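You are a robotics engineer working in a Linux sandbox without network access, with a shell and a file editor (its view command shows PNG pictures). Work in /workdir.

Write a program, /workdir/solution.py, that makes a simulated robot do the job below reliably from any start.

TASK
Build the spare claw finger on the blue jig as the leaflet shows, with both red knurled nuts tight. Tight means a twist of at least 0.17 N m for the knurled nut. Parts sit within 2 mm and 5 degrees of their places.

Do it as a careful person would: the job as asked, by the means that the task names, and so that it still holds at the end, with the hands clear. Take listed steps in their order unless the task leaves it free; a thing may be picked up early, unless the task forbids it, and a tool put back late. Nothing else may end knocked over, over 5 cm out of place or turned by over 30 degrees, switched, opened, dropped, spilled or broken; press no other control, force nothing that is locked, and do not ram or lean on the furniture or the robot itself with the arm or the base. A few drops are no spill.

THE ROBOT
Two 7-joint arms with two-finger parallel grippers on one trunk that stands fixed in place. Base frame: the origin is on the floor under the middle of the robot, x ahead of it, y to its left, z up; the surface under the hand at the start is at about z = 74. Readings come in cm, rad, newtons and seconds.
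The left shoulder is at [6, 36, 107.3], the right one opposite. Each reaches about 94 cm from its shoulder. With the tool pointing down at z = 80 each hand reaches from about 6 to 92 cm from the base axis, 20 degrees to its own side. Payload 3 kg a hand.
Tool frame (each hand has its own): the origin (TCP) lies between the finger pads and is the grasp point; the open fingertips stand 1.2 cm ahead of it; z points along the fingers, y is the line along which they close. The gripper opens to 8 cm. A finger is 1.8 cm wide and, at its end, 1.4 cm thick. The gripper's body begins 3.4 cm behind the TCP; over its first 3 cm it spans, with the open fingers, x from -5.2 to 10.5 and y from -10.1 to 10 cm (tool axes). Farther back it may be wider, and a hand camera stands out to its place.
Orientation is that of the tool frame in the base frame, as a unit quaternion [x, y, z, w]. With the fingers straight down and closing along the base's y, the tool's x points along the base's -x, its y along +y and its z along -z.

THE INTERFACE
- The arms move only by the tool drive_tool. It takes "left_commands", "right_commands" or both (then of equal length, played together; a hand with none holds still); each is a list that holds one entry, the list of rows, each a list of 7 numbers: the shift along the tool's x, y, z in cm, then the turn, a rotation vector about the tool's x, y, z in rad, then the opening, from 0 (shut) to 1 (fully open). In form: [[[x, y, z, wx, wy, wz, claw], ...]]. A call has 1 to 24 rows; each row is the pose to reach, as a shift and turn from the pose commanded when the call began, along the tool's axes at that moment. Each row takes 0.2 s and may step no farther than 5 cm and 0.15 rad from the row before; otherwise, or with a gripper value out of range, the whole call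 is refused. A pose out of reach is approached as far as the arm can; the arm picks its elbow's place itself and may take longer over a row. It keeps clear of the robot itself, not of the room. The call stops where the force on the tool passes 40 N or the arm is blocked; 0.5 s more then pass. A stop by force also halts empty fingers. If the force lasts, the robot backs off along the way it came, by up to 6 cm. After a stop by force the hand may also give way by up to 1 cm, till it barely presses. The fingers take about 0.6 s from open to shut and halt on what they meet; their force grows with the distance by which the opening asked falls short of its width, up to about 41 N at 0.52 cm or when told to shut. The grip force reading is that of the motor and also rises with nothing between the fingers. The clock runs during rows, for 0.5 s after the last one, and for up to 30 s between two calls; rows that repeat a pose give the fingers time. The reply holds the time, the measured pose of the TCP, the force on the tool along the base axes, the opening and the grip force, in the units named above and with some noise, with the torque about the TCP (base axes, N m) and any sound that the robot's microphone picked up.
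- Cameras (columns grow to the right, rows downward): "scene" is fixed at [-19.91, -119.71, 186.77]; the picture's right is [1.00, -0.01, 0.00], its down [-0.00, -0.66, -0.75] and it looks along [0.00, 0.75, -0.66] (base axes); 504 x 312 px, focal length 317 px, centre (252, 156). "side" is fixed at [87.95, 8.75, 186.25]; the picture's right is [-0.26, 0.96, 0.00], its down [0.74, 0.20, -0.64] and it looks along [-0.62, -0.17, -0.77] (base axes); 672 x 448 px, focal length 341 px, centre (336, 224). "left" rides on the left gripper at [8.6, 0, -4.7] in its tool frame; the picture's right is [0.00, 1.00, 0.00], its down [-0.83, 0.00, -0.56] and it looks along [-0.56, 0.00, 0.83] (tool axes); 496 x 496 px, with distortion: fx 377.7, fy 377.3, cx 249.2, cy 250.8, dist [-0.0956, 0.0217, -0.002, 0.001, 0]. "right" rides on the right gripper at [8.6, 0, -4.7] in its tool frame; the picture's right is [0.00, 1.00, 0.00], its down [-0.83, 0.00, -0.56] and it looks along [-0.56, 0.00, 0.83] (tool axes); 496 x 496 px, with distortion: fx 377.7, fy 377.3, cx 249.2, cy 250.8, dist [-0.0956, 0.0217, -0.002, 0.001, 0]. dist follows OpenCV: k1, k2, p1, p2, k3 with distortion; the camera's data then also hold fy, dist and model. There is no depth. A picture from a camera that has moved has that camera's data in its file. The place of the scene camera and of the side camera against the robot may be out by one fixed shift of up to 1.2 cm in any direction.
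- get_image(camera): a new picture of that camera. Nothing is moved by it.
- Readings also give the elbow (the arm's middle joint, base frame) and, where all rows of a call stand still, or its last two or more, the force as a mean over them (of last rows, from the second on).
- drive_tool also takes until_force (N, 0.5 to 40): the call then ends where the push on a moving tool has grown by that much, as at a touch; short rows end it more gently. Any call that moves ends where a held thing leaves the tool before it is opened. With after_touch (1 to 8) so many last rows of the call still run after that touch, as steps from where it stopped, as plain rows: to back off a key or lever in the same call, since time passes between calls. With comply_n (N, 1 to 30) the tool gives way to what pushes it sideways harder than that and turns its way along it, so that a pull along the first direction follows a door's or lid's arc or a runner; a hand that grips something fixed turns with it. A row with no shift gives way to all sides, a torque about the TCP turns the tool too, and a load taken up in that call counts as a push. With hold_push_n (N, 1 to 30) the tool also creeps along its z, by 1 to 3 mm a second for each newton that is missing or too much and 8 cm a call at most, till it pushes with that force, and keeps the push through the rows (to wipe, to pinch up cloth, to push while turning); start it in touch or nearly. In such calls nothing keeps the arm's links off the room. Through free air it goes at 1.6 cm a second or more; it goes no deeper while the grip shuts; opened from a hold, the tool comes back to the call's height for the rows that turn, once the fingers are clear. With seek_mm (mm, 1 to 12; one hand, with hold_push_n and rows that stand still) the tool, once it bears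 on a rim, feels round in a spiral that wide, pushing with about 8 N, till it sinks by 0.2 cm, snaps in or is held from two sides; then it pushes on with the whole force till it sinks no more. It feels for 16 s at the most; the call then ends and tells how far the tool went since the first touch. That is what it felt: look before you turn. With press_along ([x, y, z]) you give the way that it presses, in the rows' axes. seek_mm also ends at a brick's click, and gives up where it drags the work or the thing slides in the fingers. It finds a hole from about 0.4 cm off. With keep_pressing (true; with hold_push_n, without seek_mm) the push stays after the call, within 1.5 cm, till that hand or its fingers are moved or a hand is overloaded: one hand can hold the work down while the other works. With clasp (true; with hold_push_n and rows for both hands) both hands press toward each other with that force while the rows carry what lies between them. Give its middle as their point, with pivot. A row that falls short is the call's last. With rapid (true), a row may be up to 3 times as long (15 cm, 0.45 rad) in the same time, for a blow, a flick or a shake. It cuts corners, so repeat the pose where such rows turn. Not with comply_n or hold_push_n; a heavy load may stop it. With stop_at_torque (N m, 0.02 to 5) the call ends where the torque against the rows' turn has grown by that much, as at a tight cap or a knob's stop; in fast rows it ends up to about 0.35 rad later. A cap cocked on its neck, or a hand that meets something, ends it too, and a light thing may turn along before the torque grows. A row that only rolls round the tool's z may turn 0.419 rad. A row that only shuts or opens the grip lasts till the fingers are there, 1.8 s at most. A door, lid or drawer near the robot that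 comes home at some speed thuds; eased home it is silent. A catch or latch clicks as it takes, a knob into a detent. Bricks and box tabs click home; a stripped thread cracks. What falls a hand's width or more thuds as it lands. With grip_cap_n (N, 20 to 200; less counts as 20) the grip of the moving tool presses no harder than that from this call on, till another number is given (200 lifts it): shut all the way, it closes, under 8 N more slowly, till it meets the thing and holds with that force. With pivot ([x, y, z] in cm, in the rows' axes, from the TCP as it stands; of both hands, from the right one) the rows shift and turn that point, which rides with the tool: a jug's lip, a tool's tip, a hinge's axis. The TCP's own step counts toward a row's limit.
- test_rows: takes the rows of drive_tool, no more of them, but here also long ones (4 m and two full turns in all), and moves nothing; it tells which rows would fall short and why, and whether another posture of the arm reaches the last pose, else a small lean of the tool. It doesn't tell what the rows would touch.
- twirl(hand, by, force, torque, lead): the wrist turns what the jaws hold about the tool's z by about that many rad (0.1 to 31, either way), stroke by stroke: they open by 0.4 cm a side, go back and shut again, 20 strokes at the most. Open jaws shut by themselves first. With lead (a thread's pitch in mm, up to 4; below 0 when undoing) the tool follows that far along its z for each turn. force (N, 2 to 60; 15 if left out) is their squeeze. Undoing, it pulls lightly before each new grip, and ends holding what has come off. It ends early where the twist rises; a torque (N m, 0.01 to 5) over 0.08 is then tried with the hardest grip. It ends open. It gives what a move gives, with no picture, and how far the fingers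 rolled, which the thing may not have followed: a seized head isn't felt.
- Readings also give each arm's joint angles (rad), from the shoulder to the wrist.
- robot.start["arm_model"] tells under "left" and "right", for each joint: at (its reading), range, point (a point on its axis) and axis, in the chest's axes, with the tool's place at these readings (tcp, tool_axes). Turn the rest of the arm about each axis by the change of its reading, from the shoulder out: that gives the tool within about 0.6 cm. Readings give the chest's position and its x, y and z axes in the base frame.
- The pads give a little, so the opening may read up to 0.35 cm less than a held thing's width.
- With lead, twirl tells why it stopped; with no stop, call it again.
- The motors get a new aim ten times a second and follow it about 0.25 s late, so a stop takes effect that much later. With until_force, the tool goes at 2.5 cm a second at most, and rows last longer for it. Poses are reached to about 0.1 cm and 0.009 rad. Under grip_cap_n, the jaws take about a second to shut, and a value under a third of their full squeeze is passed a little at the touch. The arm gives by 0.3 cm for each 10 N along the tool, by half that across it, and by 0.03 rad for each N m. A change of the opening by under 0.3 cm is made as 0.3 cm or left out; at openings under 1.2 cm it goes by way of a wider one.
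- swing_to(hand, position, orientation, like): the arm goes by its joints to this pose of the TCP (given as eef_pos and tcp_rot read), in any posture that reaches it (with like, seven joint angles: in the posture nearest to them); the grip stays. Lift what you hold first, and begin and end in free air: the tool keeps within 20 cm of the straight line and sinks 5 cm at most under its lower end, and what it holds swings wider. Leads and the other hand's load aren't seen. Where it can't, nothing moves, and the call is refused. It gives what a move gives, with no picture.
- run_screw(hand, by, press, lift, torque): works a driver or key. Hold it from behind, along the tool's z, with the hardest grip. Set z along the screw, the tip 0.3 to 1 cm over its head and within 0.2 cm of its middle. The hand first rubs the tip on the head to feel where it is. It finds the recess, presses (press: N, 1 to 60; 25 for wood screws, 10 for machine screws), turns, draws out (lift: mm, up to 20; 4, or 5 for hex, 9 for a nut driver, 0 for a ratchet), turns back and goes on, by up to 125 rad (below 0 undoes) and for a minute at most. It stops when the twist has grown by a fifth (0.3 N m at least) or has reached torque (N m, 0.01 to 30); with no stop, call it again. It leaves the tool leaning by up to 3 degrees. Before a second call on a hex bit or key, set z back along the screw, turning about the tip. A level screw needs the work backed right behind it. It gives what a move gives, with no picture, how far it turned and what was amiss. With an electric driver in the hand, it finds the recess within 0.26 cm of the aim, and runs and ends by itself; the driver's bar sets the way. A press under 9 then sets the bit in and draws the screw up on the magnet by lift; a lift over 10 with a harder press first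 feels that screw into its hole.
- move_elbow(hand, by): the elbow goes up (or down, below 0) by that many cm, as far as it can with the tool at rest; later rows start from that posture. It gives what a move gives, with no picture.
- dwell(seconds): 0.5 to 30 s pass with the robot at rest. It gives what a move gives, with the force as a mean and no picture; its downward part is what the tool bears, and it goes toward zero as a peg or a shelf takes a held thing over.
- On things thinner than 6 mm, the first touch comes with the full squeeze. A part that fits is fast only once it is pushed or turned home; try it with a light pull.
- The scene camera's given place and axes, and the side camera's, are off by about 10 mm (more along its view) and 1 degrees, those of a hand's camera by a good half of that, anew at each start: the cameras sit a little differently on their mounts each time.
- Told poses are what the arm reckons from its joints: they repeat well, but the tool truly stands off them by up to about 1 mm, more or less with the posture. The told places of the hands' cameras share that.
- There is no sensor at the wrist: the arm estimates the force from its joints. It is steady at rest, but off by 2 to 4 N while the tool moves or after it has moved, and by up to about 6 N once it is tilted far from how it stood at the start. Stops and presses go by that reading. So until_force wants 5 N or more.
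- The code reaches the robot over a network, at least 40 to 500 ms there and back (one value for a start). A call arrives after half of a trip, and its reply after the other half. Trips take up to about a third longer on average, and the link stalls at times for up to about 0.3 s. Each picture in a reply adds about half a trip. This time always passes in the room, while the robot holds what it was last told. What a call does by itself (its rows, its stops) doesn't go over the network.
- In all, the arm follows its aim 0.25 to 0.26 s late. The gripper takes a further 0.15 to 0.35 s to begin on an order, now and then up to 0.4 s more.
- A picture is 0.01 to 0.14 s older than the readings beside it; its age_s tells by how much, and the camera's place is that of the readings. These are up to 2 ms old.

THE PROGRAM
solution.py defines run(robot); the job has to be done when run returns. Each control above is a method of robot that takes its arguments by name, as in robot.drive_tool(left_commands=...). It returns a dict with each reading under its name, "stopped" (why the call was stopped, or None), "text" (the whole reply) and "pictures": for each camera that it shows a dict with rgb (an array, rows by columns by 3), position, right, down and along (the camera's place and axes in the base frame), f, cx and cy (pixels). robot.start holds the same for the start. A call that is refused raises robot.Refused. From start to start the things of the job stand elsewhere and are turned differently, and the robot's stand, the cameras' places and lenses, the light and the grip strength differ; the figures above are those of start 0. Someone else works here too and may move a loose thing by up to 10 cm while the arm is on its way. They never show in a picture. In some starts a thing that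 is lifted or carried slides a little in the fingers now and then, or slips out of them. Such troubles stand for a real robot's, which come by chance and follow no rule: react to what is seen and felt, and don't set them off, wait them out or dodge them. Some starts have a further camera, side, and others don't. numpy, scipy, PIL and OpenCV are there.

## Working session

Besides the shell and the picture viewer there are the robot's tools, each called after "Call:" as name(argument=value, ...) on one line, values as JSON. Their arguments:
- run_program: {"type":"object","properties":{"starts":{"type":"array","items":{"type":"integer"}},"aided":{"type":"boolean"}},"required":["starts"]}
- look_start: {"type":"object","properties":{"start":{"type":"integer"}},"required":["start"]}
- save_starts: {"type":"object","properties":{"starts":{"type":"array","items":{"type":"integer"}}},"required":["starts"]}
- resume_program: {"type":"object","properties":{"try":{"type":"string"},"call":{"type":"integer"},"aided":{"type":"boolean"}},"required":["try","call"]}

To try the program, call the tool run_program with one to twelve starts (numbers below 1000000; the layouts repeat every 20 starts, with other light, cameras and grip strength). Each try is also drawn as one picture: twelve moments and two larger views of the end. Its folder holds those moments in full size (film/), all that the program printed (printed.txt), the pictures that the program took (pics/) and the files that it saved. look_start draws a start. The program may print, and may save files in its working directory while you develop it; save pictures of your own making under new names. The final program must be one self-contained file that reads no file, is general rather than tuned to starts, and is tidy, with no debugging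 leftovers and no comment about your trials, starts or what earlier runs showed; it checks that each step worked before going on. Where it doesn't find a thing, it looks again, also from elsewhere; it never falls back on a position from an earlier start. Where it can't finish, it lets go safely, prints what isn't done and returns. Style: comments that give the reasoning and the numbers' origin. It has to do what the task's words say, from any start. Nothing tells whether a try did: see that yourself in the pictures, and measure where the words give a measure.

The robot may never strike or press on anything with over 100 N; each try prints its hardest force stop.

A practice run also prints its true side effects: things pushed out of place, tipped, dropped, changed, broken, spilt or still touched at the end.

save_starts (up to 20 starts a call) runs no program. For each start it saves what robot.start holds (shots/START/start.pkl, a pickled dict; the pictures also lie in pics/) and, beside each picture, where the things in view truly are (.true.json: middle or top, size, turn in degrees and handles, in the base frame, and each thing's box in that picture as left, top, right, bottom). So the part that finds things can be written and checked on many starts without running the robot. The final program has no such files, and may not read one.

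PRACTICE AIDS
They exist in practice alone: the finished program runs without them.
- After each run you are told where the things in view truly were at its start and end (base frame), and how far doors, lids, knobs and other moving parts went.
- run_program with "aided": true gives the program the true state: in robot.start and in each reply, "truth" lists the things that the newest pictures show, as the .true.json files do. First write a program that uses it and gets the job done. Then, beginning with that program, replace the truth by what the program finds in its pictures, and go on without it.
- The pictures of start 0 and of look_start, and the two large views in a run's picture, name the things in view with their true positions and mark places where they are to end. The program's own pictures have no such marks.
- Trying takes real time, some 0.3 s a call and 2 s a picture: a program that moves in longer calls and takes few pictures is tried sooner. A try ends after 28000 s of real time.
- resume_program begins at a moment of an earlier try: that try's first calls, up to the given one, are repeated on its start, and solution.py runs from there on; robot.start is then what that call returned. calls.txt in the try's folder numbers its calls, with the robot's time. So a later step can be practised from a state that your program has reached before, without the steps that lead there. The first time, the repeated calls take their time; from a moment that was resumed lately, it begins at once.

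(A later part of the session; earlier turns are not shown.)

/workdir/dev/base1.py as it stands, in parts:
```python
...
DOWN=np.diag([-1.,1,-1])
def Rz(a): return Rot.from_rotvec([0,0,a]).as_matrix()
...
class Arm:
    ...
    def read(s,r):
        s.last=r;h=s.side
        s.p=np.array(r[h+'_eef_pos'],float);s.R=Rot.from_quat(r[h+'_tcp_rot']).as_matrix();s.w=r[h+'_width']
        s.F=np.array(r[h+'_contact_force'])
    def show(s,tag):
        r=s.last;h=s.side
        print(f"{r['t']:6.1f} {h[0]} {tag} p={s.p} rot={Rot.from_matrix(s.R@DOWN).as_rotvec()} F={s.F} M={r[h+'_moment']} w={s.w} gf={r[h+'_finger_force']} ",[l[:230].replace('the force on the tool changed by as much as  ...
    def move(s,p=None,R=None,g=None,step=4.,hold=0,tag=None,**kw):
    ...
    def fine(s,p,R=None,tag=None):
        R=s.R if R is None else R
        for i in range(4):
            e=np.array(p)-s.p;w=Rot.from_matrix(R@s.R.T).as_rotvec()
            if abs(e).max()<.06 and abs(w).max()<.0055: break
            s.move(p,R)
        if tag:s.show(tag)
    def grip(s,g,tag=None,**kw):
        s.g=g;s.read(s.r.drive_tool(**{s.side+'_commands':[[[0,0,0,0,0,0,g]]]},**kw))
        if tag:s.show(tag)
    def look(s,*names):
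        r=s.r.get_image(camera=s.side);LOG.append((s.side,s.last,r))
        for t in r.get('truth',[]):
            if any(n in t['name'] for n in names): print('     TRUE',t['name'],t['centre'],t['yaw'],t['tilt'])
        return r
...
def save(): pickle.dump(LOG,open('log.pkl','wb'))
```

View /workdir/runs/009_start16/film.png

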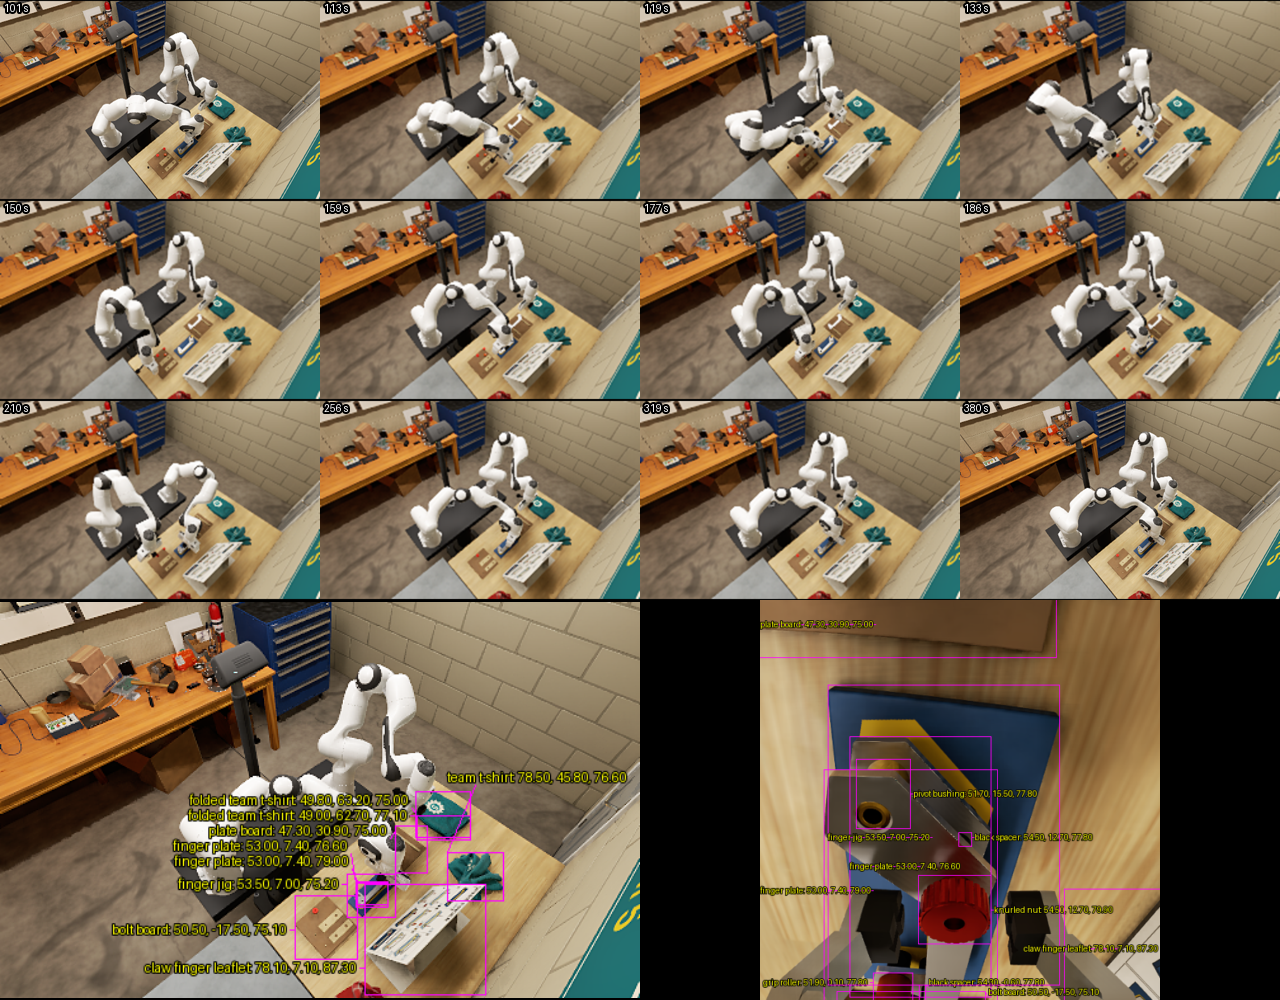

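```bash
cd /workdir; cp dev/base1.py solution.py; cat >> solution.py <<'EOF'
def run(robot):
    st=robot.dwell(seconds=0.5)
    class X: start=st
    R=Arm(X,'right');R.r=robot
    R.g=0.44
    J=np.array([53.5,7,0])
    def tw(**kw):
        r=robot.twirl(hand='right',**kw);R.read(r);R.show('twirl %s'%kw);print('STOP:',r['stopped']);R.look('nut','hex');print(R.last['right_joint angles']);return r
    for i in range(3):
        r=tw(by=31.0,force=15,torque=0.25,lead=1.0)
        if r['stopped']: break
    r=tw(by=3.0,force=15,torque=0.25,lead=1.0)
    # own check of the torque
    R.grip(0,'grip')
    rows=[[0,0,0,0,0,0.01*(i+1),0] for i in range(20)]
    R.read(robot.drive_tool(right_commands=[rows],stop_at_torque=0.25));R.show('tq');R.look('nut')
    R.read(robot.dwell(seconds=0.5));R.show('dw')
    R.grip(.45,'open');R.read(robot.dwell(seconds=0.5));R.show('dw')
    R.move(R.p+[0,0,6])
    x,y=43.5,-16.9;S=J+[.8,-7.6,0]
    R.move([x,y,86],DOWN,g=.45);R.fine([x,y,80],DOWN);R.fine([x,y,76.75],DOWN,'at');R.look('nut')
    R.grip(0,'grip');R.move([x,y,85]);R.move(S+[0,0,85],DOWN);R.fine(S+[0.1,0.05,82.1],DOWN,'hover');R.look('nut')
    R.move(R.p-[0,0,1.2],step=.1,until_force=6,tag='down');R.look('nut')
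    for i in range(5):
        r=tw(by=31.0,force=15,torque=0.25,lead=1.0)
        if r['stopped']: break
    R.move(R.p+[0,0,8],g=.45)
    save()
EOF
```

```text
(no output)
```

Call:
resume_program(try="runs/009_start16", call=219, aided=true)

```text
start 16: the program ran to its end; ended at 810 s after 40 calls; force stops 0; side effects: none; picture: runs/010_start16/film.png
truly, at the start (base frame, cm): hex bolt middle [59.4, -14.6, 77.1], turned -118.0 degrees; finger plate middle [43.0, 31.2, 76.3], turned -88.0 degrees; black spacer middle [61.3, -28.0, 75.0], turned -94.0 degrees; hex bolt middle [57.1, -22.1, 77.1], turned 171.0 degrees; finger plate middle [51.4, 31.4, 76.3], turned -88.0 degrees; black spacer middle [45.3, -28.6, 75.0], turned -1.0 degrees; pivot bushing middle [58.2, -5.7, 74.8], turned -180.0 degrees; grip roller middle [47.5, -12.1, 76.4], turned 159.0 degrees; knurled nut middle [43.0, -8.9, 75.8], turned -166.0 degrees; knurled nut middle [43.5, -16.9, 75.8], turned -19.0 degrees; plate board middle [47.3, 30.9, 75.0], turned -88.0 degrees; finger jig middle [53.5, 7.0, 75.2], turned -90.0 degrees; bolt board middle [50.5, -17.5, 75.1], turned -90.0 degrees; claw finger leaflet middle [78.1, 7.1, 87.3], turned -93.0 degrees; team t-shirt middle [78.5, 45.8, 76.6], its own corners (two of the hem, then the upper outer ends) [[84.0, 48.1, 74.6], [81.4, 43.4, 74.2], [77.6, 49.2, 74.1], [78.7, 31.2, 74.7]], the middle of its top edge [74.5, 42.0, 74.2], 20% lying open
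truly, at the end (base frame, cm): finger plate middle [53.0, 7.4, 79.0], turned -90.0 degrees; black spacer middle [54.5, 12.7, 77.8], turned -93.0 degrees; finger plate middle [53.0, 7.4, 76.6], turned -90.0 degrees; pivot bushing middle [51.7, 15.5, 77.8], turned -175.0 degrees; grip roller middle [51.9, 0.1, 77.8], turned 159.0 degrees; knurled nut middle [54.5, 12.7, 79.9], turned 146.0 degrees; knurled nut middle [54.3, -0.6, 79.9], turned -64.0 degrees; finger jig middle [53.5, 7.0, 75.2], turned -90.0 degrees; plate board middle [47.3, 30.9, 75.0], turned -88.0 degrees; bolt board middle [50.5, -17.5, 75.1], turned -90.0 degrees; claw finger leaflet middle [78.1, 7.1, 87.3], turned -93.0 degrees; folded team t-shirt middle [49.0, 62.7, 77.1], turned -89.0 degrees; folded team t-shirt middle [49.8, 63.2, 75.0], turned -91.0 degrees; team t-shirt middle [78.5, 45.8, 76.6], its own corners (two of the hem, then the upper outer ends) [[84.0, 48.1, 74.6], [81.4, 43.4, 74.2], [77.6, 49.2, 74.1], [78.7, 31.2, 74.7]], the middle of its top edge [74.5, 42.0, 74.2], 20% lying open; towel middle [81.2, -26.3, 76.4], its own corners [[86.3, -27.2, 74.1], [89.1, -19.0, 76.4], [85.7, -19.7, 76.6], [70.8, -32.6, 74.1]], 22% lying open
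6 r grip p=[54.54 12.71 81.53] rot=[-0.006 -0.002 -1.287] F=[-0.1 -0.7  1. ] M=[0.02, -0.04, 0.31] w=2.17 gf=33.8  
 617.6 r tq p=[54.53 12.78 81.55] rot=[-0.002 -0.002 -1.485] F=[-0.6 -1.1  1.9] M=[0.0, -0.09, 0.43] w=2.17 gf=34.0  
     TRUE knurled nut [54.5, 12.7, 79.9] 145.0 0
     TRUE knurled nut [43.5, -16.9, 75.8] -19.0 0
 618.8 r dw p=[54.53 12.77 81.55] rot=[-0.002 -0.002 -1.487] F=[-0.8 -1.4  1.9] M=[-0.03, -0.08, 0.36] w=2.17 gf=33.8  
 619.8 r open p=[54.53 12.77 81.55] rot=[-0.002 -0.002 -1.496] F=[-0.5 -1.   1.8] M=[0.04, -0.13, 0.26] w=3.57 gf=0.0  
 620.8 r dw p=[54.53 12.77 81.55] rot=[-0.002 -0.002 -1.496] F=[-0.4 -1.   1.8] M=[0.04, -0.12, 0.25] w=3.57 gf=0.1  
 631.0 r at p=[ 43.5  -16.99  76.71] rot=[0.008 0.002 0.006] F=[-0.2 -0.9  1.7] M=[-0.06, 0.03, 0.16] w=3.57 gf=0.1  
     TRUE knurled nut [43.5, -16.9, 75.8] -19.0 0
 632.3 r grip p=[ 43.5  -16.99  76.71] rot=[0.008 0.002 0.006] F=[-0.3 -0.9  1.8] M=[-0.06, 0.02, 0.16] w=2.2 gf=33.4  
 635.8 r hover p=[54.37 -0.55 82.1 ] rot=[-0.002  0.     0.002] F=[-1. -1.  2.] M=[0.04, -0.28, 0.26] w=2.2 gf=33.6  
     TRUE knurled nut [54.4, -0.5, 81.3] -19.0 1
 639.0 r down p=[54.41 -0.59 81.33] rot=[-0.002  0.     0.002] F=[-0.7 -0.9  2.5] M=[-0.03, 0.01, 0.19] w=2.2 gf=34.1  ['stopped in row 13 (right hand): TOUCH']
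     TRUE knurled nut [54.4, -0.6, 80.5] -19.0 1
 700.4 r twirl {'by': 31.0, 'force': 15, 'torque': 0.25, 'lead': 1.0} p=[54.23 -0.47 81.18] rot=[ 0.014 -0.    -1.761] F=[-2.2 -0.8  2.6] M=[0.02, -0.39, 0.16] w=3.54 gf=0.1  ['fingers rolled: 17.453', 'strokes: 7']
STOP: None
     TRUE knurled nut [54.3, -0.6, 80.2] 107.0 0
[-1.431, -1.168, 1.939, 1.932, 1.297, 1.098, 1.677]
 761.7 r twirl {'by': 31.0, 'force': 15, 'torque': 0.25, 'lead': 1.0} p=[54.31 -0.62 81.  ] rot=[ 0.009 -0.002 -1.761] F=[-0.9 -0.2  1.7] M=[-0.07, -0.25, 0.23] w=3.54 gf=0.1  ['fingers rolled: 15.708', 'strokes: 6']
STOP: None
     TRUE knurled nut [54.3, -0.6, 80.0] -37.0 0
[-1.436, -1.169, 1.943, 1.93, 1.295, 1.098, 1.677]
 809.0 r twirl {'by': 31.0, 'force': 15, 'torque': 0.25, 'lead': 1.0} p=[54.3  -0.63 81.  ] rot=[ 0.002 -0.008  0.559] F=[ 0.4 -0.2  0. ] M=[-0.06, -0.01, 0.3] w=3.51 gf=0.1  ['fingers rolled: 6.999', 'strokes: 5', 'stopped: the twist at the wrist rose to the torque asked for']
STOP: the twist at the wrist rose to the torque asked for
     TRUE knurled nut [54.5, 12.7, 79.9] 146.0 0
     TRUE knurled nut [54.3, -0.6, 79.9] -64.0 0
[-1.531, -0.986, 2.093, 1.946, 1.115, 0.932, -0.588]
```

```bash
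cd /workdir; head -32 runs/010_start16/printed.txt | cut -c1-330
```

```text
 448.7 r twirl {'by': 31.0, 'force': 15, 'torque': 0.25, 'lead': 1.0} p=[54.55 12.73 81.2 ] rot=[ 0.015  0.002 -1.443] F=[-0.5 -0.3  1.7] M=[-0.02, -0.26, 0.21] w=3.54 gf=0.0  ['fingers rolled: 15.708', 'strokes: 6']
STOP: None
     TRUE knurled nut [54.5, 12.7, 79.9] 155.0 0
     TRUE knurled nut [43.5, -16.9, 75.8] -19.0 0
[-1.496, -1.288, 1.955, 1.557, 1.272, 1.197, 1.642]
 515.9 r twirl {'by': 31.0, 'force': 15, 'torque': 0.25, 'lead': 1.0} p=[54.54 12.71 81.39] rot=[ 0.004 -0.002 -1.434] F=[ 0.1 -0.2  0.7] M=[-0.08, -0.11, 0.15] w=3.51 gf=0.1  ['fingers rolled: 15.708', 'strokes: 6']
STOP: None
     TRUE knurled nut [54.5, 12.7, 79.9] 151.0 0
     TRUE knurled nut [43.5, -16.9, 75.8] -19.0 0
[-1.499, -1.288, 1.951, 1.55, 1.262, 1.208, 1.639]
 583.8 r twirl {'by': 31.0, 'force': 15, 'torque': 0.25, 'lead': 1.0} p=[54.53 12.76 81.48] rot=[ 0.002 -0.004 -1.431] F=[-1.1 -0.8  1.7] M=[-0.01, -0.23, 0.19] w=3.51 gf=0.2  ['fingers rolled: 15.708', 'strokes: 6']
STOP: None
     TRUE knurled nut [54.5, 12.7, 79.9] 148.0 0
     TRUE knurled nut [43.5, -16.9, 75.8] -19.0 0
[-1.497, -1.288, 1.95, 1.546, 1.257, 1.211, 1.639]
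 609.3 r twirl {'by': 3.0, 'force': 15, 'torque': 0.25, 'lead': 1.0} p=[54.54 12.71 81.53] rot=[-0.006 -0.002 -1.287] F=[ 0.1 -0.6  1. ] M=[0.0, -0.06, 0.3] w=3.48 gf=0.1  ['fingers rolled: 3.002', 'strokes: 3']
STOP: None
     TRUE hex bolt [54.2, -0.6, 78.0] -90.0 1
     TRUE knurled nut [54.5, 12.7, 79.9] 147.0 0
     TRUE knurled nut [43.5, -16.9, 75.8] -19.0 0
[-1.508, -1.274, 1.963, 1.543, 1.236, 1.208, 1.503]
 610.6 r grip p=[54.54 12.71 81.53] rot=[-0.006 -0.002 -1.287] F=[-0.1 -0.7  1. ] M=[0.02, -0.04, 0.31] w=2.17 gf=33.8  
 617.6 r tq p=[54.53 12.78 81.55] rot=[-0.002 -0.002 -1.485] F=[-0.6 -1.1  1.9] M=[0.0, -0.09, 0.43] w=2.17 gf=34.0  
     TRUE knurled nut [54.5, 12.7, 79.9] 145.0 0
     TRUE knurled nut [43.5, -16.9, 75.8] -19.0 0
 618.8 r dw p=[54.53 12.77 81.55] rot=[-0.002 -0.002 -1.487] F=[-0.8 -1.4  1.9] M=[-0.03, -0.08, 0.36] w=2.17 gf=33.8  
 619.8 r open p=[54.53 12.77 81.55] rot=[-0.002 -0.002 -1.496] F=[-0.5 -1.   1.8] M=[0.04, -0.13, 0.26] w=3.57 gf=0.0  
 620.8 r dw p=[54.53 12.77 81.55] rot=[-0.002 -0.002 -1.496] F=[-0.4 -1.   1.8] M=[0.04, -0.12, 0.25] w=3.57 gf=0.1  
 631.0 r at p=[ 43.5  -16.99  76.71] rot=[0.008 0.002 0.006] F=[-0.2 -0.9  1.7] M=[-0.06, 0.03, 0.16] w=3.57 gf=0.1  
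     TRUE knurled nut [43.5, -16.9, 75.8] -19.0 0
 632.3 r grip p=[ 43.5  -16.99  76.71] rot=[0.008 0.002 0.006] F=[-0.3 -0.9  1.8] M=[-0.06, 0.02, 0.16] w=2.2 gf=33.4  
 635.8 r hover p=[54.37 -0.55 82.1 ] rot=[-0.002  0.     0.002] F=[-1. -1.  2.] M=[0.04, -0.28, 0.26] w=2.2 gf=33.6  
```

```bash
cd /workdir; cp dev/base1.py solution.py; cat >> solution.py <<'EOF'
def run(robot):
    st=robot.dwell(seconds=0.5)
    class X: start=st
    R=Arm(X,'right');R.r=robot
    R.g=0.44
    J=np.array([53.5,7,0])
    def dw(tag):
        R.read(robot.dwell(seconds=0.5));R.show(tag)
    for S,z in ((J+[1.0,5.7,0],80.6),(J+[.8,-7.6,0],80.9)):
        Y=Rz(0.8)@DOWN
        R.move(S+[0,0,88],Y,g=.45);R.fine(S+[0,0,83],Y);R.fine(S+[0,0,z],Y,'at');dw('free')
        R.grip(0,'grip');dw('held')
        for k in range(6):
            rows=[[0,0,0,0,0,0.02*(i+1),0] for i in range(2)]
            R.read(robot.drive_tool(right_commands=[rows]));R.show('turn');R.look('nut')
        dw('held')
        R.grip(.45,'open');dw('free');R.look('nut')
        R.move(R.p+[0,0,6])
    save()
EOF
```

```text
(no output)
```

Call:
resume_program(try="runs/010_start16", call=259, aided=true)

```text
start 16: the program ran to its end; ended at 847 s after 48 calls; force stops 0; side effects: none; picture: runs/011_start16/film.png
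truly, at the start (base frame, cm): hex bolt middle [59.4, -14.6, 77.1], turned -118.0 degrees; finger plate middle [43.0, 31.2, 76.3], turned -88.0 degrees; black spacer middle [61.3, -28.0, 75.0], turned -94.0 degrees; hex bolt middle [57.1, -22.1, 77.1], turned 171.0 degrees; finger plate middle [51.4, 31.4, 76.3], turned -88.0 degrees; black spacer middle [45.3, -28.6, 75.0], turned -1.0 degrees; pivot bushing middle [58.2, -5.7, 74.8], turned -180.0 degrees; grip roller middle [47.5, -12.1, 76.4], turned 159.0 degrees; knurled nut middle [43.0, -8.9, 75.8], turned -166.0 degrees; knurled nut middle [43.5, -16.9, 75.8], turned -19.0 degrees; plate board middle [47.3, 30.9, 75.0], turned -88.0 degrees; finger jig middle [53.5, 7.0, 75.2], turned -90.0 degrees; bolt board middle [50.5, -17.5, 75.1], turned -90.0 degrees; claw finger leaflet middle [78.1, 7.1, 87.3], turned -93.0 degrees; team t-shirt middle [78.5, 45.8, 76.6], its own corners (two of the hem, then the upper outer ends) [[84.0, 48.1, 74.6], [81.4, 43.4, 74.2], [77.6, 49.2, 74.1], [78.7, 31.2, 74.7]], the middle of its top edge [74.5, 42.0, 74.2], 20% lying open
truly, at the end (base frame, cm): finger plate middle [53.0, 7.4, 79.0], turned -90.0 degrees; black spacer middle [54.5, 12.7, 77.8], turned -93.0 degrees; finger plate middle [53.0, 7.4, 76.6], turned -90.0 degrees; pivot bushing middle [51.7, 15.5, 77.8], turned -175.0 degrees; grip roller middle [51.9, 0.1, 77.8], turned 160.0 degrees; knurled nut middle [54.5, 12.7, 80.0], turned 144.0 degrees; knurled nut middle [54.2, -0.6, 79.9], turned -66.0 degrees; finger jig middle [53.5, 7.0, 75.2], turned -90.0 degrees; bolt board middle [50.5, -17.5, 75.1], turned -90.0 degrees; plate board middle [47.3, 30.9, 75.0], turned -88.0 degrees; claw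 finger leaflet middle [78.1, 7.1, 87.3], turned -93.0 degrees; folded team t-shirt middle [49.0, 62.7, 77.1], turned -89.0 degrees; folded team t-shirt middle [49.8, 63.2, 75.0], turned -91.0 degrees; towel middle [81.2, -26.3, 76.4], its own corners [[86.3, -27.2, 74.1], [89.1, -19.0, 76.4], [85.7, -19.7, 76.6], [70.8, -32.6, 74.1]], 22% lying open; team t-shirt middle [78.5, 45.8, 76.6], its own corners (two of the hem, then the upper outer ends) [[84.0, 48.1, 74.6], [81.4, 43.4, 74.2], [77.6, 49.2, 74.1], [78.7, 31.2, 74.7]], the middle of its top edge [74.5, 42.0, 74.2], 20% lying open
M=[-0.03, -0.04, 0.33] w=3.62 gf=0.0  
 827.5 r free p=[54.46 12.81 80.63] rot=[-0.004 -0.002  0.561] F=[0.1 0.1 1.1] M=[-0.04, -0.04, 0.32] w=3.62 gf=0.1  
     TRUE knurled nut [54.4, 12.7, 80.0] 144.0 1
     TRUE knurled nut [54.3, -0.6, 80.0] -64.0 1
 832.6 r at p=[54.28 -0.57 80.91] rot=[ 0.002 -0.002  0.797] F=[-0.4 -0.7  1.4] M=[-0.09, -0.08, 0.27] w=3.62 gf=0.0  
 833.7 r free p=[54.28 -0.58 80.91] rot=[ 0.002 -0.004  0.797] F=[-0.4 -0.7  1.4] M=[-0.09, -0.08, 0.27] w=3.62 gf=0.0  
 834.9 r grip p=[54.36 -0.51 80.9 ] rot=[ 0.002 -0.002  0.797] F=[ 0.6 -0.5  1.3] M=[-0.04, -0.22, 0.16] w=2.2 gf=33.8  
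 835.9 r held p=[54.36 -0.52 80.9 ] rot=[ 0.002 -0.002  0.797] F=[ 0.6 -0.5  1.3] M=[-0.04, -0.23, 0.17] w=2.2 gf=34.4  
 836.9 r turn p=[54.36 -0.52 80.89] rot=[ 0.002 -0.004  0.764] F=[ 0.  -0.6  0.5] M=[-0.04, -0.14, 0.54] w=2.2 gf=34.3  
     TRUE knurled nut [54.5, 12.7, 80.0] 144.0 1
     TRUE knurled nut [54.2, -0.6, 80.0] -64.0 1
 838.0 r turn p=[54.38 -0.52 80.89] rot=[ 0.    -0.004  0.724] F=[ 0.6 -0.4  1.1] M=[-0.24, -0.12, 0.29] w=2.2 gf=33.5  
     TRUE knurled nut [54.5, 12.7, 80.0] 144.0 0
     TRUE knurled nut [54.3, -0.6, 80.0] -65.0 0
 839.1 r turn p=[54.4  -0.53 80.88] rot=[ 0.004 -0.002  0.685] F=[ 0.9 -0.5  1.3] M=[-0.14, -0.21, 0.26] w=2.2 gf=33.8  
     TRUE knurled nut [54.5, 12.7, 79.9] 144.0 0
     TRUE knurled nut [54.3, -0.6, 79.9] -65.0 0
 840.2 r turn p=[54.36 -0.53 80.88] rot=[-0.002  0.     0.643] F=[ 0.6 -1.6  1.5] M=[-0.13, -0.01, 0.23] w=2.2 gf=34.0  
     TRUE knurled nut [54.5, 12.7, 79.9] 144.0 0
     TRUE knurled nut [54.2, -0.6, 79.9] -65.0 0
 841.4 r turn p=[54.35 -0.54 80.88] rot=[-0.002  0.     0.609] F=[ 2.5 -1.7  1. ] M=[-0.17, -0.2, 0.37] w=2.2 gf=33.5  
     TRUE knurled nut [54.5, 12.7, 80.0] 144.0 0
     TRUE knurled nut [54.2, -0.6, 80.0] -66.0 0
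 842.5 r turn p=[54.35 -0.55 80.88] rot=[-0.002  0.     0.566] F=[ 1.  -1.4  0.8] M=[0.12, -0.01, 0.37] w=2.2 gf=34.4  
     TRUE knurled nut [54.5, 12.7, 80.0] 144.0 0
     TRUE knurled nut [54.2, -0.6, 80.0] -66.0 0
 843.7 r held p=[54.36 -0.55 80.88] rot=[-0.002  0.     0.563] F=[ 0.9 -0.9  0.6] M=[0.11, 0.0, 0.3] w=2.2 gf=34.7  
 844.8 r open p=[54.27 -0.48 80.9 ] rot=[-0.002  0.     0.563] F=[ 0.1 -0.8  1. ] M=[0.0, -0.04, 0.07] w=3.6 gf=0.1  
 845.9 r free p=[54.27 -0.48 80.9 ] rot=[-0.002  0.     0.563] F=[ 0.1 -0.8  1.1] M=[0.0, -0.04, 0.07] w=3.6 gf=0.0  
     TRUE knurled nut [54.5, 12.7, 80.0] 144.0 0
     TRUE knurled nut [54.2, -0.6, 79.9] -66.0 0
```

```bash
cd /workdir; head -32 runs/011_start16/printed.txt | cut -c1-200; sed -n '/^At the end/,$p' runs/011_start16/printed.txt | head; ls runs/011_start16
```

```text
 814.3 r at p=[54.52 12.74 80.57] rot=[ 0.    -0.002  0.797] F=[ 0.2 -0.9  0.5] M=[-0.06, -0.04, 0.23] w=3.51 gf=0.1  
 815.4 r free p=[54.49 12.76 80.6 ] rot=[ 0.    -0.004  0.799] F=[ 0.2 -0.9  0.5] M=[-0.05, -0.05, 0.23] w=3.51 gf=0.1  
 816.5 r grip p=[54.54 12.71 80.61] rot=[ 0.    -0.004  0.797] F=[ 1.7 -2.1  0.6] M=[-0.15, -0.15, 0.27] w=2.23 gf=34.0  
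 817.6 r held p=[54.53 12.72 80.61] rot=[ 0.    -0.004  0.797] F=[ 1.6 -2.6  0.7] M=[-0.15, -0.13, 0.28] w=2.23 gf=34.4  
 818.6 r turn p=[54.55 12.73 80.61] rot=[-0.002 -0.004  0.769] F=[ 1.2 -1.7  0.8] M=[-0.04, -0.07, 0.38] w=2.23 gf=34.1  
     TRUE knurled nut [54.5, 12.7, 79.9] 145.0 0
     TRUE knurled nut [54.3, -0.6, 79.9] -64.0 0
 819.7 r turn p=[54.55 12.73 80.62] rot=[-0.002 -0.004  0.728] F=[ 1.5 -1.8  1. ] M=[-0.04, -0.09, 0.31] w=2.2 gf=33.7  
     TRUE knurled nut [54.5, 12.7, 80.0] 145.0 0
     TRUE knurled nut [54.3, -0.6, 80.0] -64.0 0
 820.8 r turn p=[54.54 12.72 80.6 ] rot=[-0.002 -0.004  0.683] F=[ 2.1 -2.9  1.2] M=[-0.08, -0.13, 0.34] w=2.2 gf=33.9  
     TRUE knurled nut [54.5, 12.7, 80.0] 145.0 0
     TRUE knurled nut [54.3, -0.6, 80.0] -64.0 0
 821.9 r turn p=[54.54 12.72 80.61] rot=[-0.002 -0.004  0.652] F=[ 2.  -3.2  1.7] M=[-0.05, -0.02, 0.42] w=2.2 gf=33.8  
     TRUE knurled nut [54.5, 12.7, 80.0] 145.0 0
     TRUE knurled nut [54.3, -0.6, 80.0] -64.0 0
 823.0 r turn p=[54.54 12.72 80.61] rot=[-0.004 -0.006  0.607] F=[ 1.7 -2.8  2.3] M=[0.12, -0.17, 0.29] w=2.23 gf=33.8  
     TRUE knurled nut [54.5, 12.7, 80.0] 144.0 0
     TRUE knurled nut [54.3, -0.6, 80.0] -64.0 0
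 824.1 r turn p=[54.55 12.73 80.62] rot=[ 0.    -0.006  0.572] F=[ 1.6 -2.6  1.7] M=[-0.02, -0.05, 0.42] w=2.23 gf=34.8  
     TRUE knurled nut [54.4, 12.7, 80.0] 144.0 1
     TRUE knurled nut [54.2, -0.6, 80.0] -64.0 1
 825.3 r held p=[54.55 12.72 80.62] rot=[ 0.    -0.006  0.568] F=[ 1.3 -2.3  1.7] M=[-0.03, -0.07, 0.31] w=2.23 gf=33.8  
 826.4 r open p=[54.45 12.82 80.64] rot=[-0.004 -0.002  0.561] F=[0.1 0.1 1.1] M=[-0.03, -0.04, 0.33] w=3.62 gf=0.0  
 827.5 r free p=[54.46 12.81 80.63] rot=[-0.004 -0.002  0.561] F=[0.1 0.1 1.1] M=[-0.04, -0.04, 0.32] w=3.62 gf=0.1  
     TRUE knurled nut [54.4, 12.7, 80.0] 144.0 1
     TRUE knurled nut [54.3, -0.6, 80.0] -64.0 1
 832.6 r at p=[54.28 -0.57 80.91] rot=[ 0.002 -0.002  0.797] F=[-0.4 -0.7  1.4] M=[-0.09, -0.08, 0.27] w=3.62 gf=0.0  
 833.7 r free p=[54.28 -0.58 80.91] rot=[ 0.002 -0.004  0.797] F=[-0.4 -0.7  1.4] M=[-0.09, -0.08, 0.27] w=3.62 gf=0.0  
 834.9 r grip p=[54.36 -0.51 80.9 ] rot=[ 0.002 -0.002  0.797] F=[ 0.6 -0.5  1.3] M=[-0.04, -0.22, 0.16] w=2.2 gf=33.8  
 835.9 r held p=[54.36 -0.52 80.9 ] rot=[ 0.002 -0.002  0.797] F=[ 0.6 -0.5  1.3] M=[-0.04, -0.23, 0.17] w=2.2 gf=34.4  
 836.9 r turn p=[54.36 -0.52 80.89] rot=[ 0.002 -0.004  0.764] F=[ 0.  -0.6  0.5] M=[-0.04, -0.14, 0.54] w=2.2 gf=34.3  
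calls.txt
film
film.png
log.pkl
pics
printed.txt
solution.py
```

```bash
cd /workdir; cp dev/base1.py solution.py; cat >> solution.py <<'EOF'
def run(robot):
    st=robot.dwell(seconds=0.5)
    class X: start=st
    R=Arm(X,'right');R.r=robot
    R.g=0.44
    J=np.array([53.5,7,0])
    S,z=J+[.8,-7.6,0],80.7
    Y=Rz(1.5)@DOWN
    R.move(S+[0,0,88],Y,g=.45);R.fine(S+[0,0,83],Y);R.fine(S+[0,0,z],Y,'at')
    out={0:[],.45:[]}
    for rep in range(5):
        R.fine(S+[0,0,z],Y)
        for g in (0,.45,0,.45):
            R.grip(g);m=[]
            for k in range(5):
                rows=[[0,0,0,0,0,0.05*(i+1),g] for i in range(2)]
                R.read(robot.drive_tool(right_commands=[rows]));m.append(R.last['right_moment'][2])
            print(g,m,R.p,R.w);out[g]+=m
        R.look('nut')
    print({g:(np.mean(m),np.std(m)) for g,m in out.items()})
    R.move(R.p+[0,0,6])
    save()
EOF
```

```text
(no output)
```

Call:
resume_program(try="runs/010_start16", call=259, aided=true)

```text
start 16: the program ran to its end; ended at 958 s after 143 calls; force stops 0; side effects: none; picture: runs/012_start16/film.png
truly, at the start (base frame, cm): hex bolt middle [59.4, -14.6, 77.1], turned -118.0 degrees; finger plate middle [43.0, 31.2, 76.3], turned -88.0 degrees; black spacer middle [61.3, -28.0, 75.0], turned -94.0 degrees; hex bolt middle [57.1, -22.1, 77.1], turned 171.0 degrees; finger plate middle [51.4, 31.4, 76.3], turned -88.0 degrees; black spacer middle [45.3, -28.6, 75.0], turned -1.0 degrees; pivot bushing middle [58.2, -5.7, 74.8], turned -180.0 degrees; grip roller middle [47.5, -12.1, 76.4], turned 159.0 degrees; knurled nut middle [43.0, -8.9, 75.8], turned -166.0 degrees; knurled nut middle [43.5, -16.9, 75.8], turned -19.0 degrees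; plate board middle [47.3, 30.9, 75.0], turned -88.0 degrees; finger jig middle [53.5, 7.0, 75.2], turned -90.0 degrees; bolt board middle [50.5, -17.5, 75.1], turned -90.0 degrees; claw finger leaflet middle [78.1, 7.1, 87.3], turned -93.0 degrees; team t-shirt middle [78.5, 45.8, 76.6], its own corners (two of the hem, then the upper outer ends) [[84.0, 48.1, 74.6], [81.4, 43.4, 74.2], [77.6, 49.2, 74.1], [78.7, 31.2, 74.7]], the middle of its top edge [74.5, 42.0, 74.2], 20% lying open
truly, at the end (base frame, cm): finger plate middle [53.0, 7.4, 79.0], turned -90.0 degrees; finger plate middle [53.0, 7.4, 76.6], turned -90.0 degrees; grip roller middle [51.9, 0.1, 77.8], turned 159.0 degrees; knurled nut middle [54.3, -0.6, 79.9], turned -78.0 degrees; finger jig middle [53.5, 7.0, 75.2], turned -90.0 degrees; bolt board middle [50.5, -17.5, 75.1], turned -90.0 degrees; plate board middle [47.3, 30.9, 75.0], turned -88.0 degrees; claw finger leaflet middle [78.1, 7.1, 87.3], turned -93.0 degrees; folded team t-shirt middle [49.0, 62.7, 77.1], turned -89.0 degrees; folded team t-shirt middle [49.8, 63.2, 75.0], turned -91.0 degrees; towel middle [81.2, -26.3, 76.4], its own corners [[86.3, -27.2, 74.1], [89.1, -19.0, 76.4], [85.7, -19.7, 76.6], [70.8, -32.6, 74.1]], 22% lying open; team t-shirt middle [78.5, 45.8, 76.6], its own corners (two of the hem, then the upper outer ends) [[84.0, 48.1, 74.6], [81.4, 43.4, 74.2], [77.6, 49.2, 74.1], [78.7, 31.2, 74.7]], the middle of its top edge [74.5, 42.0, 74.2], 20% lying open
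 817.2 r at p=[54.29 -0.64 80.67] rot=[-0.004  0.002  1.496] F=[-0.4 -0.5  1.6] M=[-0.06, -0.03, 0.18] w=3.51 gf=0.0  
0 [0.21, 0.38, 0.32, 0.5, 0.49] [54.32 -0.58 80.75] 2.2
0.45 [0.01, 0.27, 0.22, 0.13, 0.24] [54.26 -0.6  80.66] 3.6
0 [0.37, 0.13, 0.44, 0.16, 0.51] [54.26 -0.61 80.66] 2.23
0.45 [0.18, 0.22, 0.26, 0.1, 0.19] [54.25 -0.62 80.69] 3.62
     TRUE knurled nut [54.3, -0.6, 79.9] -69.0 0
0 [0.24, 0.19, 0.33, 0.38, 0.33] [54.35 -0.54 80.71] 2.2
0.45 [0.32, 0.31, 0.17, 0.1, 0.26] [54.28 -0.59 80.69] 3.6
0 [0.35, 0.45, 0.27, 0.34, 0.46] [54.27 -0.62 80.73] 2.2
0.45 [0.2, 0.17, 0.12, 0.16, 0.23] [54.33 -0.6  80.73] 3.6
     TRUE knurled nut [54.3, -0.6, 79.9] -72.0 0
0 [0.35, 0.34, 0.16, 0.24, 0.44] [54.32 -0.6  80.71] 2.2
0.45 [0.32, 0.08, 0.07, 0.18, 0.09] [54.26 -0.57 80.79] 3.6
0 [0.39, 0.25, 0.31, 0.34, 0.36] [54.27 -0.6  80.76] 2.2
0.45 [0.11, 0.07, 0.32, 0.16, 0.2] [54.27 -0.62 80.71] 3.6
     TRUE knurled nut [54.3, -0.6, 79.9] -74.0 0
0 [0.46, 0.34, 0.43, 0.41, 0.34] [54.32 -0.56 80.68] 2.2
0.45 [0.16, 0.11, 0.13, 0.23, 0.3] [54.31 -0.58 80.67] 3.6
0 [0.26, 0.31, 0.16, 0.15, 0.22] [54.36 -0.6  80.72] 2.17
0.45 [0.06, 0.14, 0.19, 0.15, 0.26] [54.35 -0.58 80.66] 3.57
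     TRUE knurled nut [54.3, -0.6, 79.9] -76.0 0
0 [0.44, 0.21, 0.41, 0.34, 0.17] [54.32 -0.53 80.76] 2.17
0.45 [0.32, 0.23, 0.03, 0.33, 0.22] [54.32 -0.57 80.77] 3.57
0 [0.28, 0.47, 0.35, 0.33, 0.26] [54.32 -0.6  80.77] 2.2
0.45 [0.08, 0.25, 0.28, 0.27, 0.09] [54.29 -0.58 80.72] 3.6
     TRUE knurled nut [54.3, -0.6, 79.9] -78.0 0
{0: (np.float64(0.3274), np.float64(0.10109025670162283)), 0.45: (np.float64(0.18580000000000002), np.float64(0.08473700490340687))}
```

```bash
cd /workdir; cat runs/012_start16/printed.txt | cut -c1-200
```

```text
 817.2 r at p=[54.29 -0.64 80.67] rot=[-0.004  0.002  1.496] F=[-0.4 -0.5  1.6] M=[-0.06, -0.03, 0.18] w=3.51 gf=0.0  
0 [0.21, 0.38, 0.32, 0.5, 0.49] [54.32 -0.58 80.75] 2.2
0.45 [0.01, 0.27, 0.22, 0.13, 0.24] [54.26 -0.6  80.66] 3.6
0 [0.37, 0.13, 0.44, 0.16, 0.51] [54.26 -0.61 80.66] 2.23
0.45 [0.18, 0.22, 0.26, 0.1, 0.19] [54.25 -0.62 80.69] 3.62
     TRUE knurled nut [54.3, -0.6, 79.9] -69.0 0
0 [0.24, 0.19, 0.33, 0.38, 0.33] [54.35 -0.54 80.71] 2.2
0.45 [0.32, 0.31, 0.17, 0.1, 0.26] [54.28 -0.59 80.69] 3.6
0 [0.35, 0.45, 0.27, 0.34, 0.46] [54.27 -0.62 80.73] 2.2
0.45 [0.2, 0.17, 0.12, 0.16, 0.23] [54.33 -0.6  80.73] 3.6
     TRUE knurled nut [54.3, -0.6, 79.9] -72.0 0
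0 [0.35, 0.34, 0.16, 0.24, 0.44] [54.32 -0.6  80.71] 2.2
0.45 [0.32, 0.08, 0.07, 0.18, 0.09] [54.26 -0.57 80.79] 3.6
0 [0.39, 0.25, 0.31, 0.34, 0.36] [54.27 -0.6  80.76] 2.2
0.45 [0.11, 0.07, 0.32, 0.16, 0.2] [54.27 -0.62 80.71] 3.6
     TRUE knurled nut [54.3, -0.6, 79.9] -74.0 0
0 [0.46, 0.34, 0.43, 0.41, 0.34] [54.32 -0.56 80.68] 2.2
0.45 [0.16, 0.11, 0.13, 0.23, 0.3] [54.31 -0.58 80.67] 3.6
0 [0.26, 0.31, 0.16, 0.15, 0.22] [54.36 -0.6  80.72] 2.17
0.45 [0.06, 0.14, 0.19, 0.15, 0.26] [54.35 -0.58 80.66] 3.57
     TRUE knurled nut [54.3, -0.6, 79.9] -76.0 0
0 [0.44, 0.21, 0.41, 0.34, 0.17] [54.32 -0.53 80.76] 2.17
0.45 [0.32, 0.23, 0.03, 0.33, 0.22] [54.32 -0.57 80.77] 3.57
0 [0.28, 0.47, 0.35, 0.33, 0.26] [54.32 -0.6  80.77] 2.2
0.45 [0.08, 0.25, 0.28, 0.27, 0.09] [54.29 -0.58 80.72] 3.6
     TRUE knurled nut [54.3, -0.6, 79.9] -78.0 0
{0: (np.float64(0.3274), np.float64(0.10109025670162283)), 0.45: (np.float64(0.18580000000000002), np.float64(0.08473700490340687))}
```

```bash
cd /workdir; for r in runs/009* runs/010* runs/011* runs/012*; do echo $r; stat -c '%y %n' $r/solution.py $r/printed.txt $r/film.png $r/log.pkl; done; stat -c '%y %n' solution.py; nproc; uptime
```

```text
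runs/009_start16
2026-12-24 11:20:52.818366423 +0000 runs/009_start16/solution.py
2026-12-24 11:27:56.349881676 +0000 runs/009_start16/printed.txt
1970-01-01 00:00:00.000000000 +0000 runs/009_start16/film.png
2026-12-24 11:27:56.356646002 +0000 runs/009_start16/log.pkl
runs/010_start16
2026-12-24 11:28:54.968243776 +0000 runs/010_start16/solution.py
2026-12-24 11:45:05.789835445 +0000 runs/010_start16/printed.txt
1970-01-01 00:00:00.000000000 +0000 runs/010_start16/film.png
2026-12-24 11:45:06.573835410 +0000 runs/010_start16/log.pkl
runs/011_start16
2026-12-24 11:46:28.860503568 +0000 runs/011_start16/solution.py
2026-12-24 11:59:24.169796896 +0000 runs/011_start16/printed.txt
1970-01-01 00:00:00.000000000 +0000 runs/011_start16/film.png
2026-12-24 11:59:24.721796872 +0000 runs/011_start16/log.pkl
runs/012_start16
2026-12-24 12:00:59.779016029 +0000 runs/012_start16/solution.py
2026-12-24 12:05:00.945781772 +0000 runs/012_start16/printed.txt
1970-01-01 00:00:00.000000000 +0000 runs/012_start16/film.png
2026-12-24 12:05:01.515746459 +0000 runs/012_start16/log.pkl
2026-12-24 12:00:45.401859282 +0000 solution.py
2
 12:06:01 up  1:21,  0 users,  load average: 0.00, 0.00, 0.00
```

```bash
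cd /workdir; cp dev/base1.py solution.py; cat >> solution.py <<'EOF'
def run(robot):
    st=robot.dwell(seconds=0.5)
    class X: start=st
    R=Arm(X,'right');R.r=robot
    R.g=0.44
    J=np.array([53.5,7,0])
    S,z=J+[.8,-7.6,0],81.3
    Y=Rz(1.5)@DOWN
    R.move(S+[0,0,88],Y,g=.45);R.fine(S+[0,0,83],Y);R.fine(S+[0,0,z],Y,'at')
    R.grip(0,'grip')
    R.move(R.p-[0,0,1.4],step=.1,until_force=12,tag='push12')
    R.move(R.p-[0,0,.8],step=.1,until_force=12,tag='push12')
    R.grip(.45,'open');R.fine(S+[0,0,80.7],Y,'at')
    for th in (.15,.2,.25,.3,.35,.4):
        R.grip(0)
        rows=[[0,0,0,0,0,0.05*(i+1),0] for i in range(8)]
        R.read(robot.drive_tool(right_commands=[rows],stop_at_torque=th));R.show('tq %s'%th)
    R.grip(.45,'open');R.look('nut')
    for k in range(2):
        r=robot.twirl(hand='right',by=3,force=60,torque=0.25,lead=1.0);R.read(r);R.show('twirl');R.look('nut')
    save()
EOF
```

```text
(no output)
```

Call:
resume_program(try="runs/010_start16", call=259, aided=true)

```text
start 16: the program ran to its end; ended at 890 s after 36 calls; force stops 0; side effects: none; picture: runs/013_start16/film.png
truly, at the start (base frame, cm): hex bolt middle [59.4, -14.6, 77.1], turned -118.0 degrees; finger plate middle [43.0, 31.2, 76.3], turned -88.0 degrees; black spacer middle [61.3, -28.0, 75.0], turned -94.0 degrees; hex bolt middle [57.1, -22.1, 77.1], turned 171.0 degrees; finger plate middle [51.4, 31.4, 76.3], turned -88.0 degrees; black spacer middle [45.3, -28.6, 75.0], turned -1.0 degrees; pivot bushing middle [58.2, -5.7, 74.8], turned -180.0 degrees; grip roller middle [47.5, -12.1, 76.4], turned 159.0 degrees; knurled nut middle [43.0, -8.9, 75.8], turned -166.0 degrees; knurled nut middle [43.5, -16.9, 75.8], turned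 -19.0 degrees; plate board middle [47.3, 30.9, 75.0], turned -88.0 degrees; finger jig middle [53.5, 7.0, 75.2], turned -90.0 degrees; bolt board middle [50.5, -17.5, 75.1], turned -90.0 degrees; claw finger leaflet middle [78.1, 7.1, 87.3], turned -93.0 degrees; team t-shirt middle [78.5, 45.8, 76.6], its own corners (two of the hem, then the upper outer ends) [[84.0, 48.1, 74.6], [81.4, 43.4, 74.2], [77.6, 49.2, 74.1], [78.7, 31.2, 74.7]], the middle of its top edge [74.5, 42.0, 74.2], 20% lying open
truly, at the end (base frame, cm): finger plate middle [53.0, 7.4, 79.0], turned -90.0 degrees; finger plate middle [53.0, 7.4, 76.6], turned -90.0 degrees; grip roller middle [51.9, 0.1, 77.8], turned 159.0 degrees; knurled nut middle [54.3, -0.6, 79.9], turned -63.0 degrees; finger jig middle [53.5, 7.0, 75.2], turned -90.0 degrees; bolt board middle [50.5, -17.5, 75.1], turned -90.0 degrees; plate board middle [47.3, 30.9, 75.0], turned -88.0 degrees; claw finger leaflet middle [78.1, 7.1, 87.3], turned -93.0 degrees; folded team t-shirt middle [49.0, 62.7, 77.1], turned -89.0 degrees; folded team t-shirt middle [49.8, 63.2, 75.0], turned -91.0 degrees; towel middle [81.2, -26.3, 76.4], its own corners [[86.3, -27.2, 74.1], [89.1, -19.0, 76.4], [85.7, -19.7, 76.6], [70.8, -32.6, 74.1]], 22% lying open; team t-shirt middle [78.5, 45.8, 76.6], its own corners (two of the hem, then the upper outer ends) [[84.0, 48.1, 74.6], [81.4, 43.4, 74.2], [77.6, 49.2, 74.1], [78.7, 31.2, 74.7]], the middle of its top edge [74.5, 42.0, 74.2], 20% lying open
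 2. ] M=[-0.06, -0.08, 0.14] w=2.17 gf=33.9  
 822.6 r push12 p=[54.34 -0.59 81.32] rot=[0.004 0.002 1.496] F=[-0.6 -0.8  2.2] M=[-0.07, -0.1, 0.15] w=2.17 gf=34.1  ['stopped in row 6 (right hand): TOUCH']
 824.4 r push12 p=[54.34 -0.59 81.32] rot=[0.004 0.002 1.496] F=[-0.1 -0.6  1.8] M=[-0.06, -0.12, 0.17] w=2.17 gf=33.9  ['stopped in row 6 (right hand): TOUCH']
 825.5 r open p=[54.34 -0.59 81.31] rot=[0.004 0.002 1.496] F=[ 0.  -0.5  1.7] M=[-0.04, -0.07, 0.05] w=3.57 gf=0.0  
 828.6 r at p=[54.31 -0.63 80.68] rot=[-0.004  0.004  1.499] F=[ 0.5 -0.3  1.8] M=[-0.15, 0.03, 0.26] w=3.57 gf=0.0  
 832.7 r tq 0.15 p=[54.32 -0.63 80.72] rot=[-0.002  0.006  1.148] F=[-0.7  0.2  3.3] M=[-0.01, -0.3, 0.0] w=2.2 gf=34.1  ['stopped in row 8 (right hand): the torque grew by the amount asked; the commanded pose is now the measured one']
 834.6 r tq 0.2 p=[54.32 -0.63 80.73] rot=[-0.004  0.006  1.084] F=[0.  0.1 1.6] M=[-0.05, -0.1, 0.12] w=2.2 gf=34.1  ['stopped in row 3 (right hand): the torque grew by the amount asked; the commanded pose is now the measured one']
 836.4 r tq 0.25 p=[54.33 -0.63 80.73] rot=[-0.004  0.006  1.052] F=[-0.7  0.3  1.8] M=[-0.11, -0.21, 0.07] w=2.2 gf=33.5  ['stopped in row 3 (right hand): the torque grew by the amount asked; the commanded pose is now the measured one']
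 838.3 r tq 0.3 p=[54.33 -0.62 80.73] rot=[-0.002  0.004  0.985] F=[-0.2  1.4  2.5] M=[-0.28, -0.1, 0.2] w=2.2 gf=33.6  ['stopped in row 3 (right hand): the torque grew by the amount asked; the commanded pose is now the measured one']
 841.2 r tq 0.35 p=[54.3  -0.64 80.73] rot=[-0.002  0.006  0.599] F=[ 0.  -1.1  1.2] M=[0.04, -0.11, 0.32] w=2.2 gf=34.0  
 845.0 r tq 0.4 p=[54.28 -0.63 80.76] rot=[0.    0.004 0.198] F=[ 0.2 -0.4  1. ] M=[-0.03, 0.0, 0.54] w=2.2 gf=34.2  
 846.2 r open p=[54.28 -0.63 80.76] rot=[0.    0.004 0.188] F=[ 0.2 -0.4  0.9] M=[-0.01, -0.05, 0.41] w=3.6 gf=0.1  
     TRUE knurled nut [54.3, -0.6, 79.9] -68.0 0
 874.7 r twirl p=[54.32 -0.63 80.74] rot=[ 0.     0.006 -0.04 ] F=[-1.4 -0.5  1.3] M=[-0.13, -0.13, 0.04] w=3.51 gf=0.0  ['fingers rolled: 2.286', 'strokes: 4', 'stopped: the twist at the wrist rose to the torque asked for']
     TRUE knurled nut [54.3, -0.6, 79.9] -68.0 0
 889.7 r twirl p=[54.32 -0.63 80.75] rot=[ 0.     0.004 -0.464] F=[ 0.5 -1.1  1. ] M=[-0.07, -0.14, 0.24] w=3.51 gf=0.1  ['fingers rolled: 0.332', 'strokes: 2', 'stopped: the twist at the wrist rose to the torque asked for']
     TRUE knurled nut [54.3, -0.6, 79.9] -63.0 0
```

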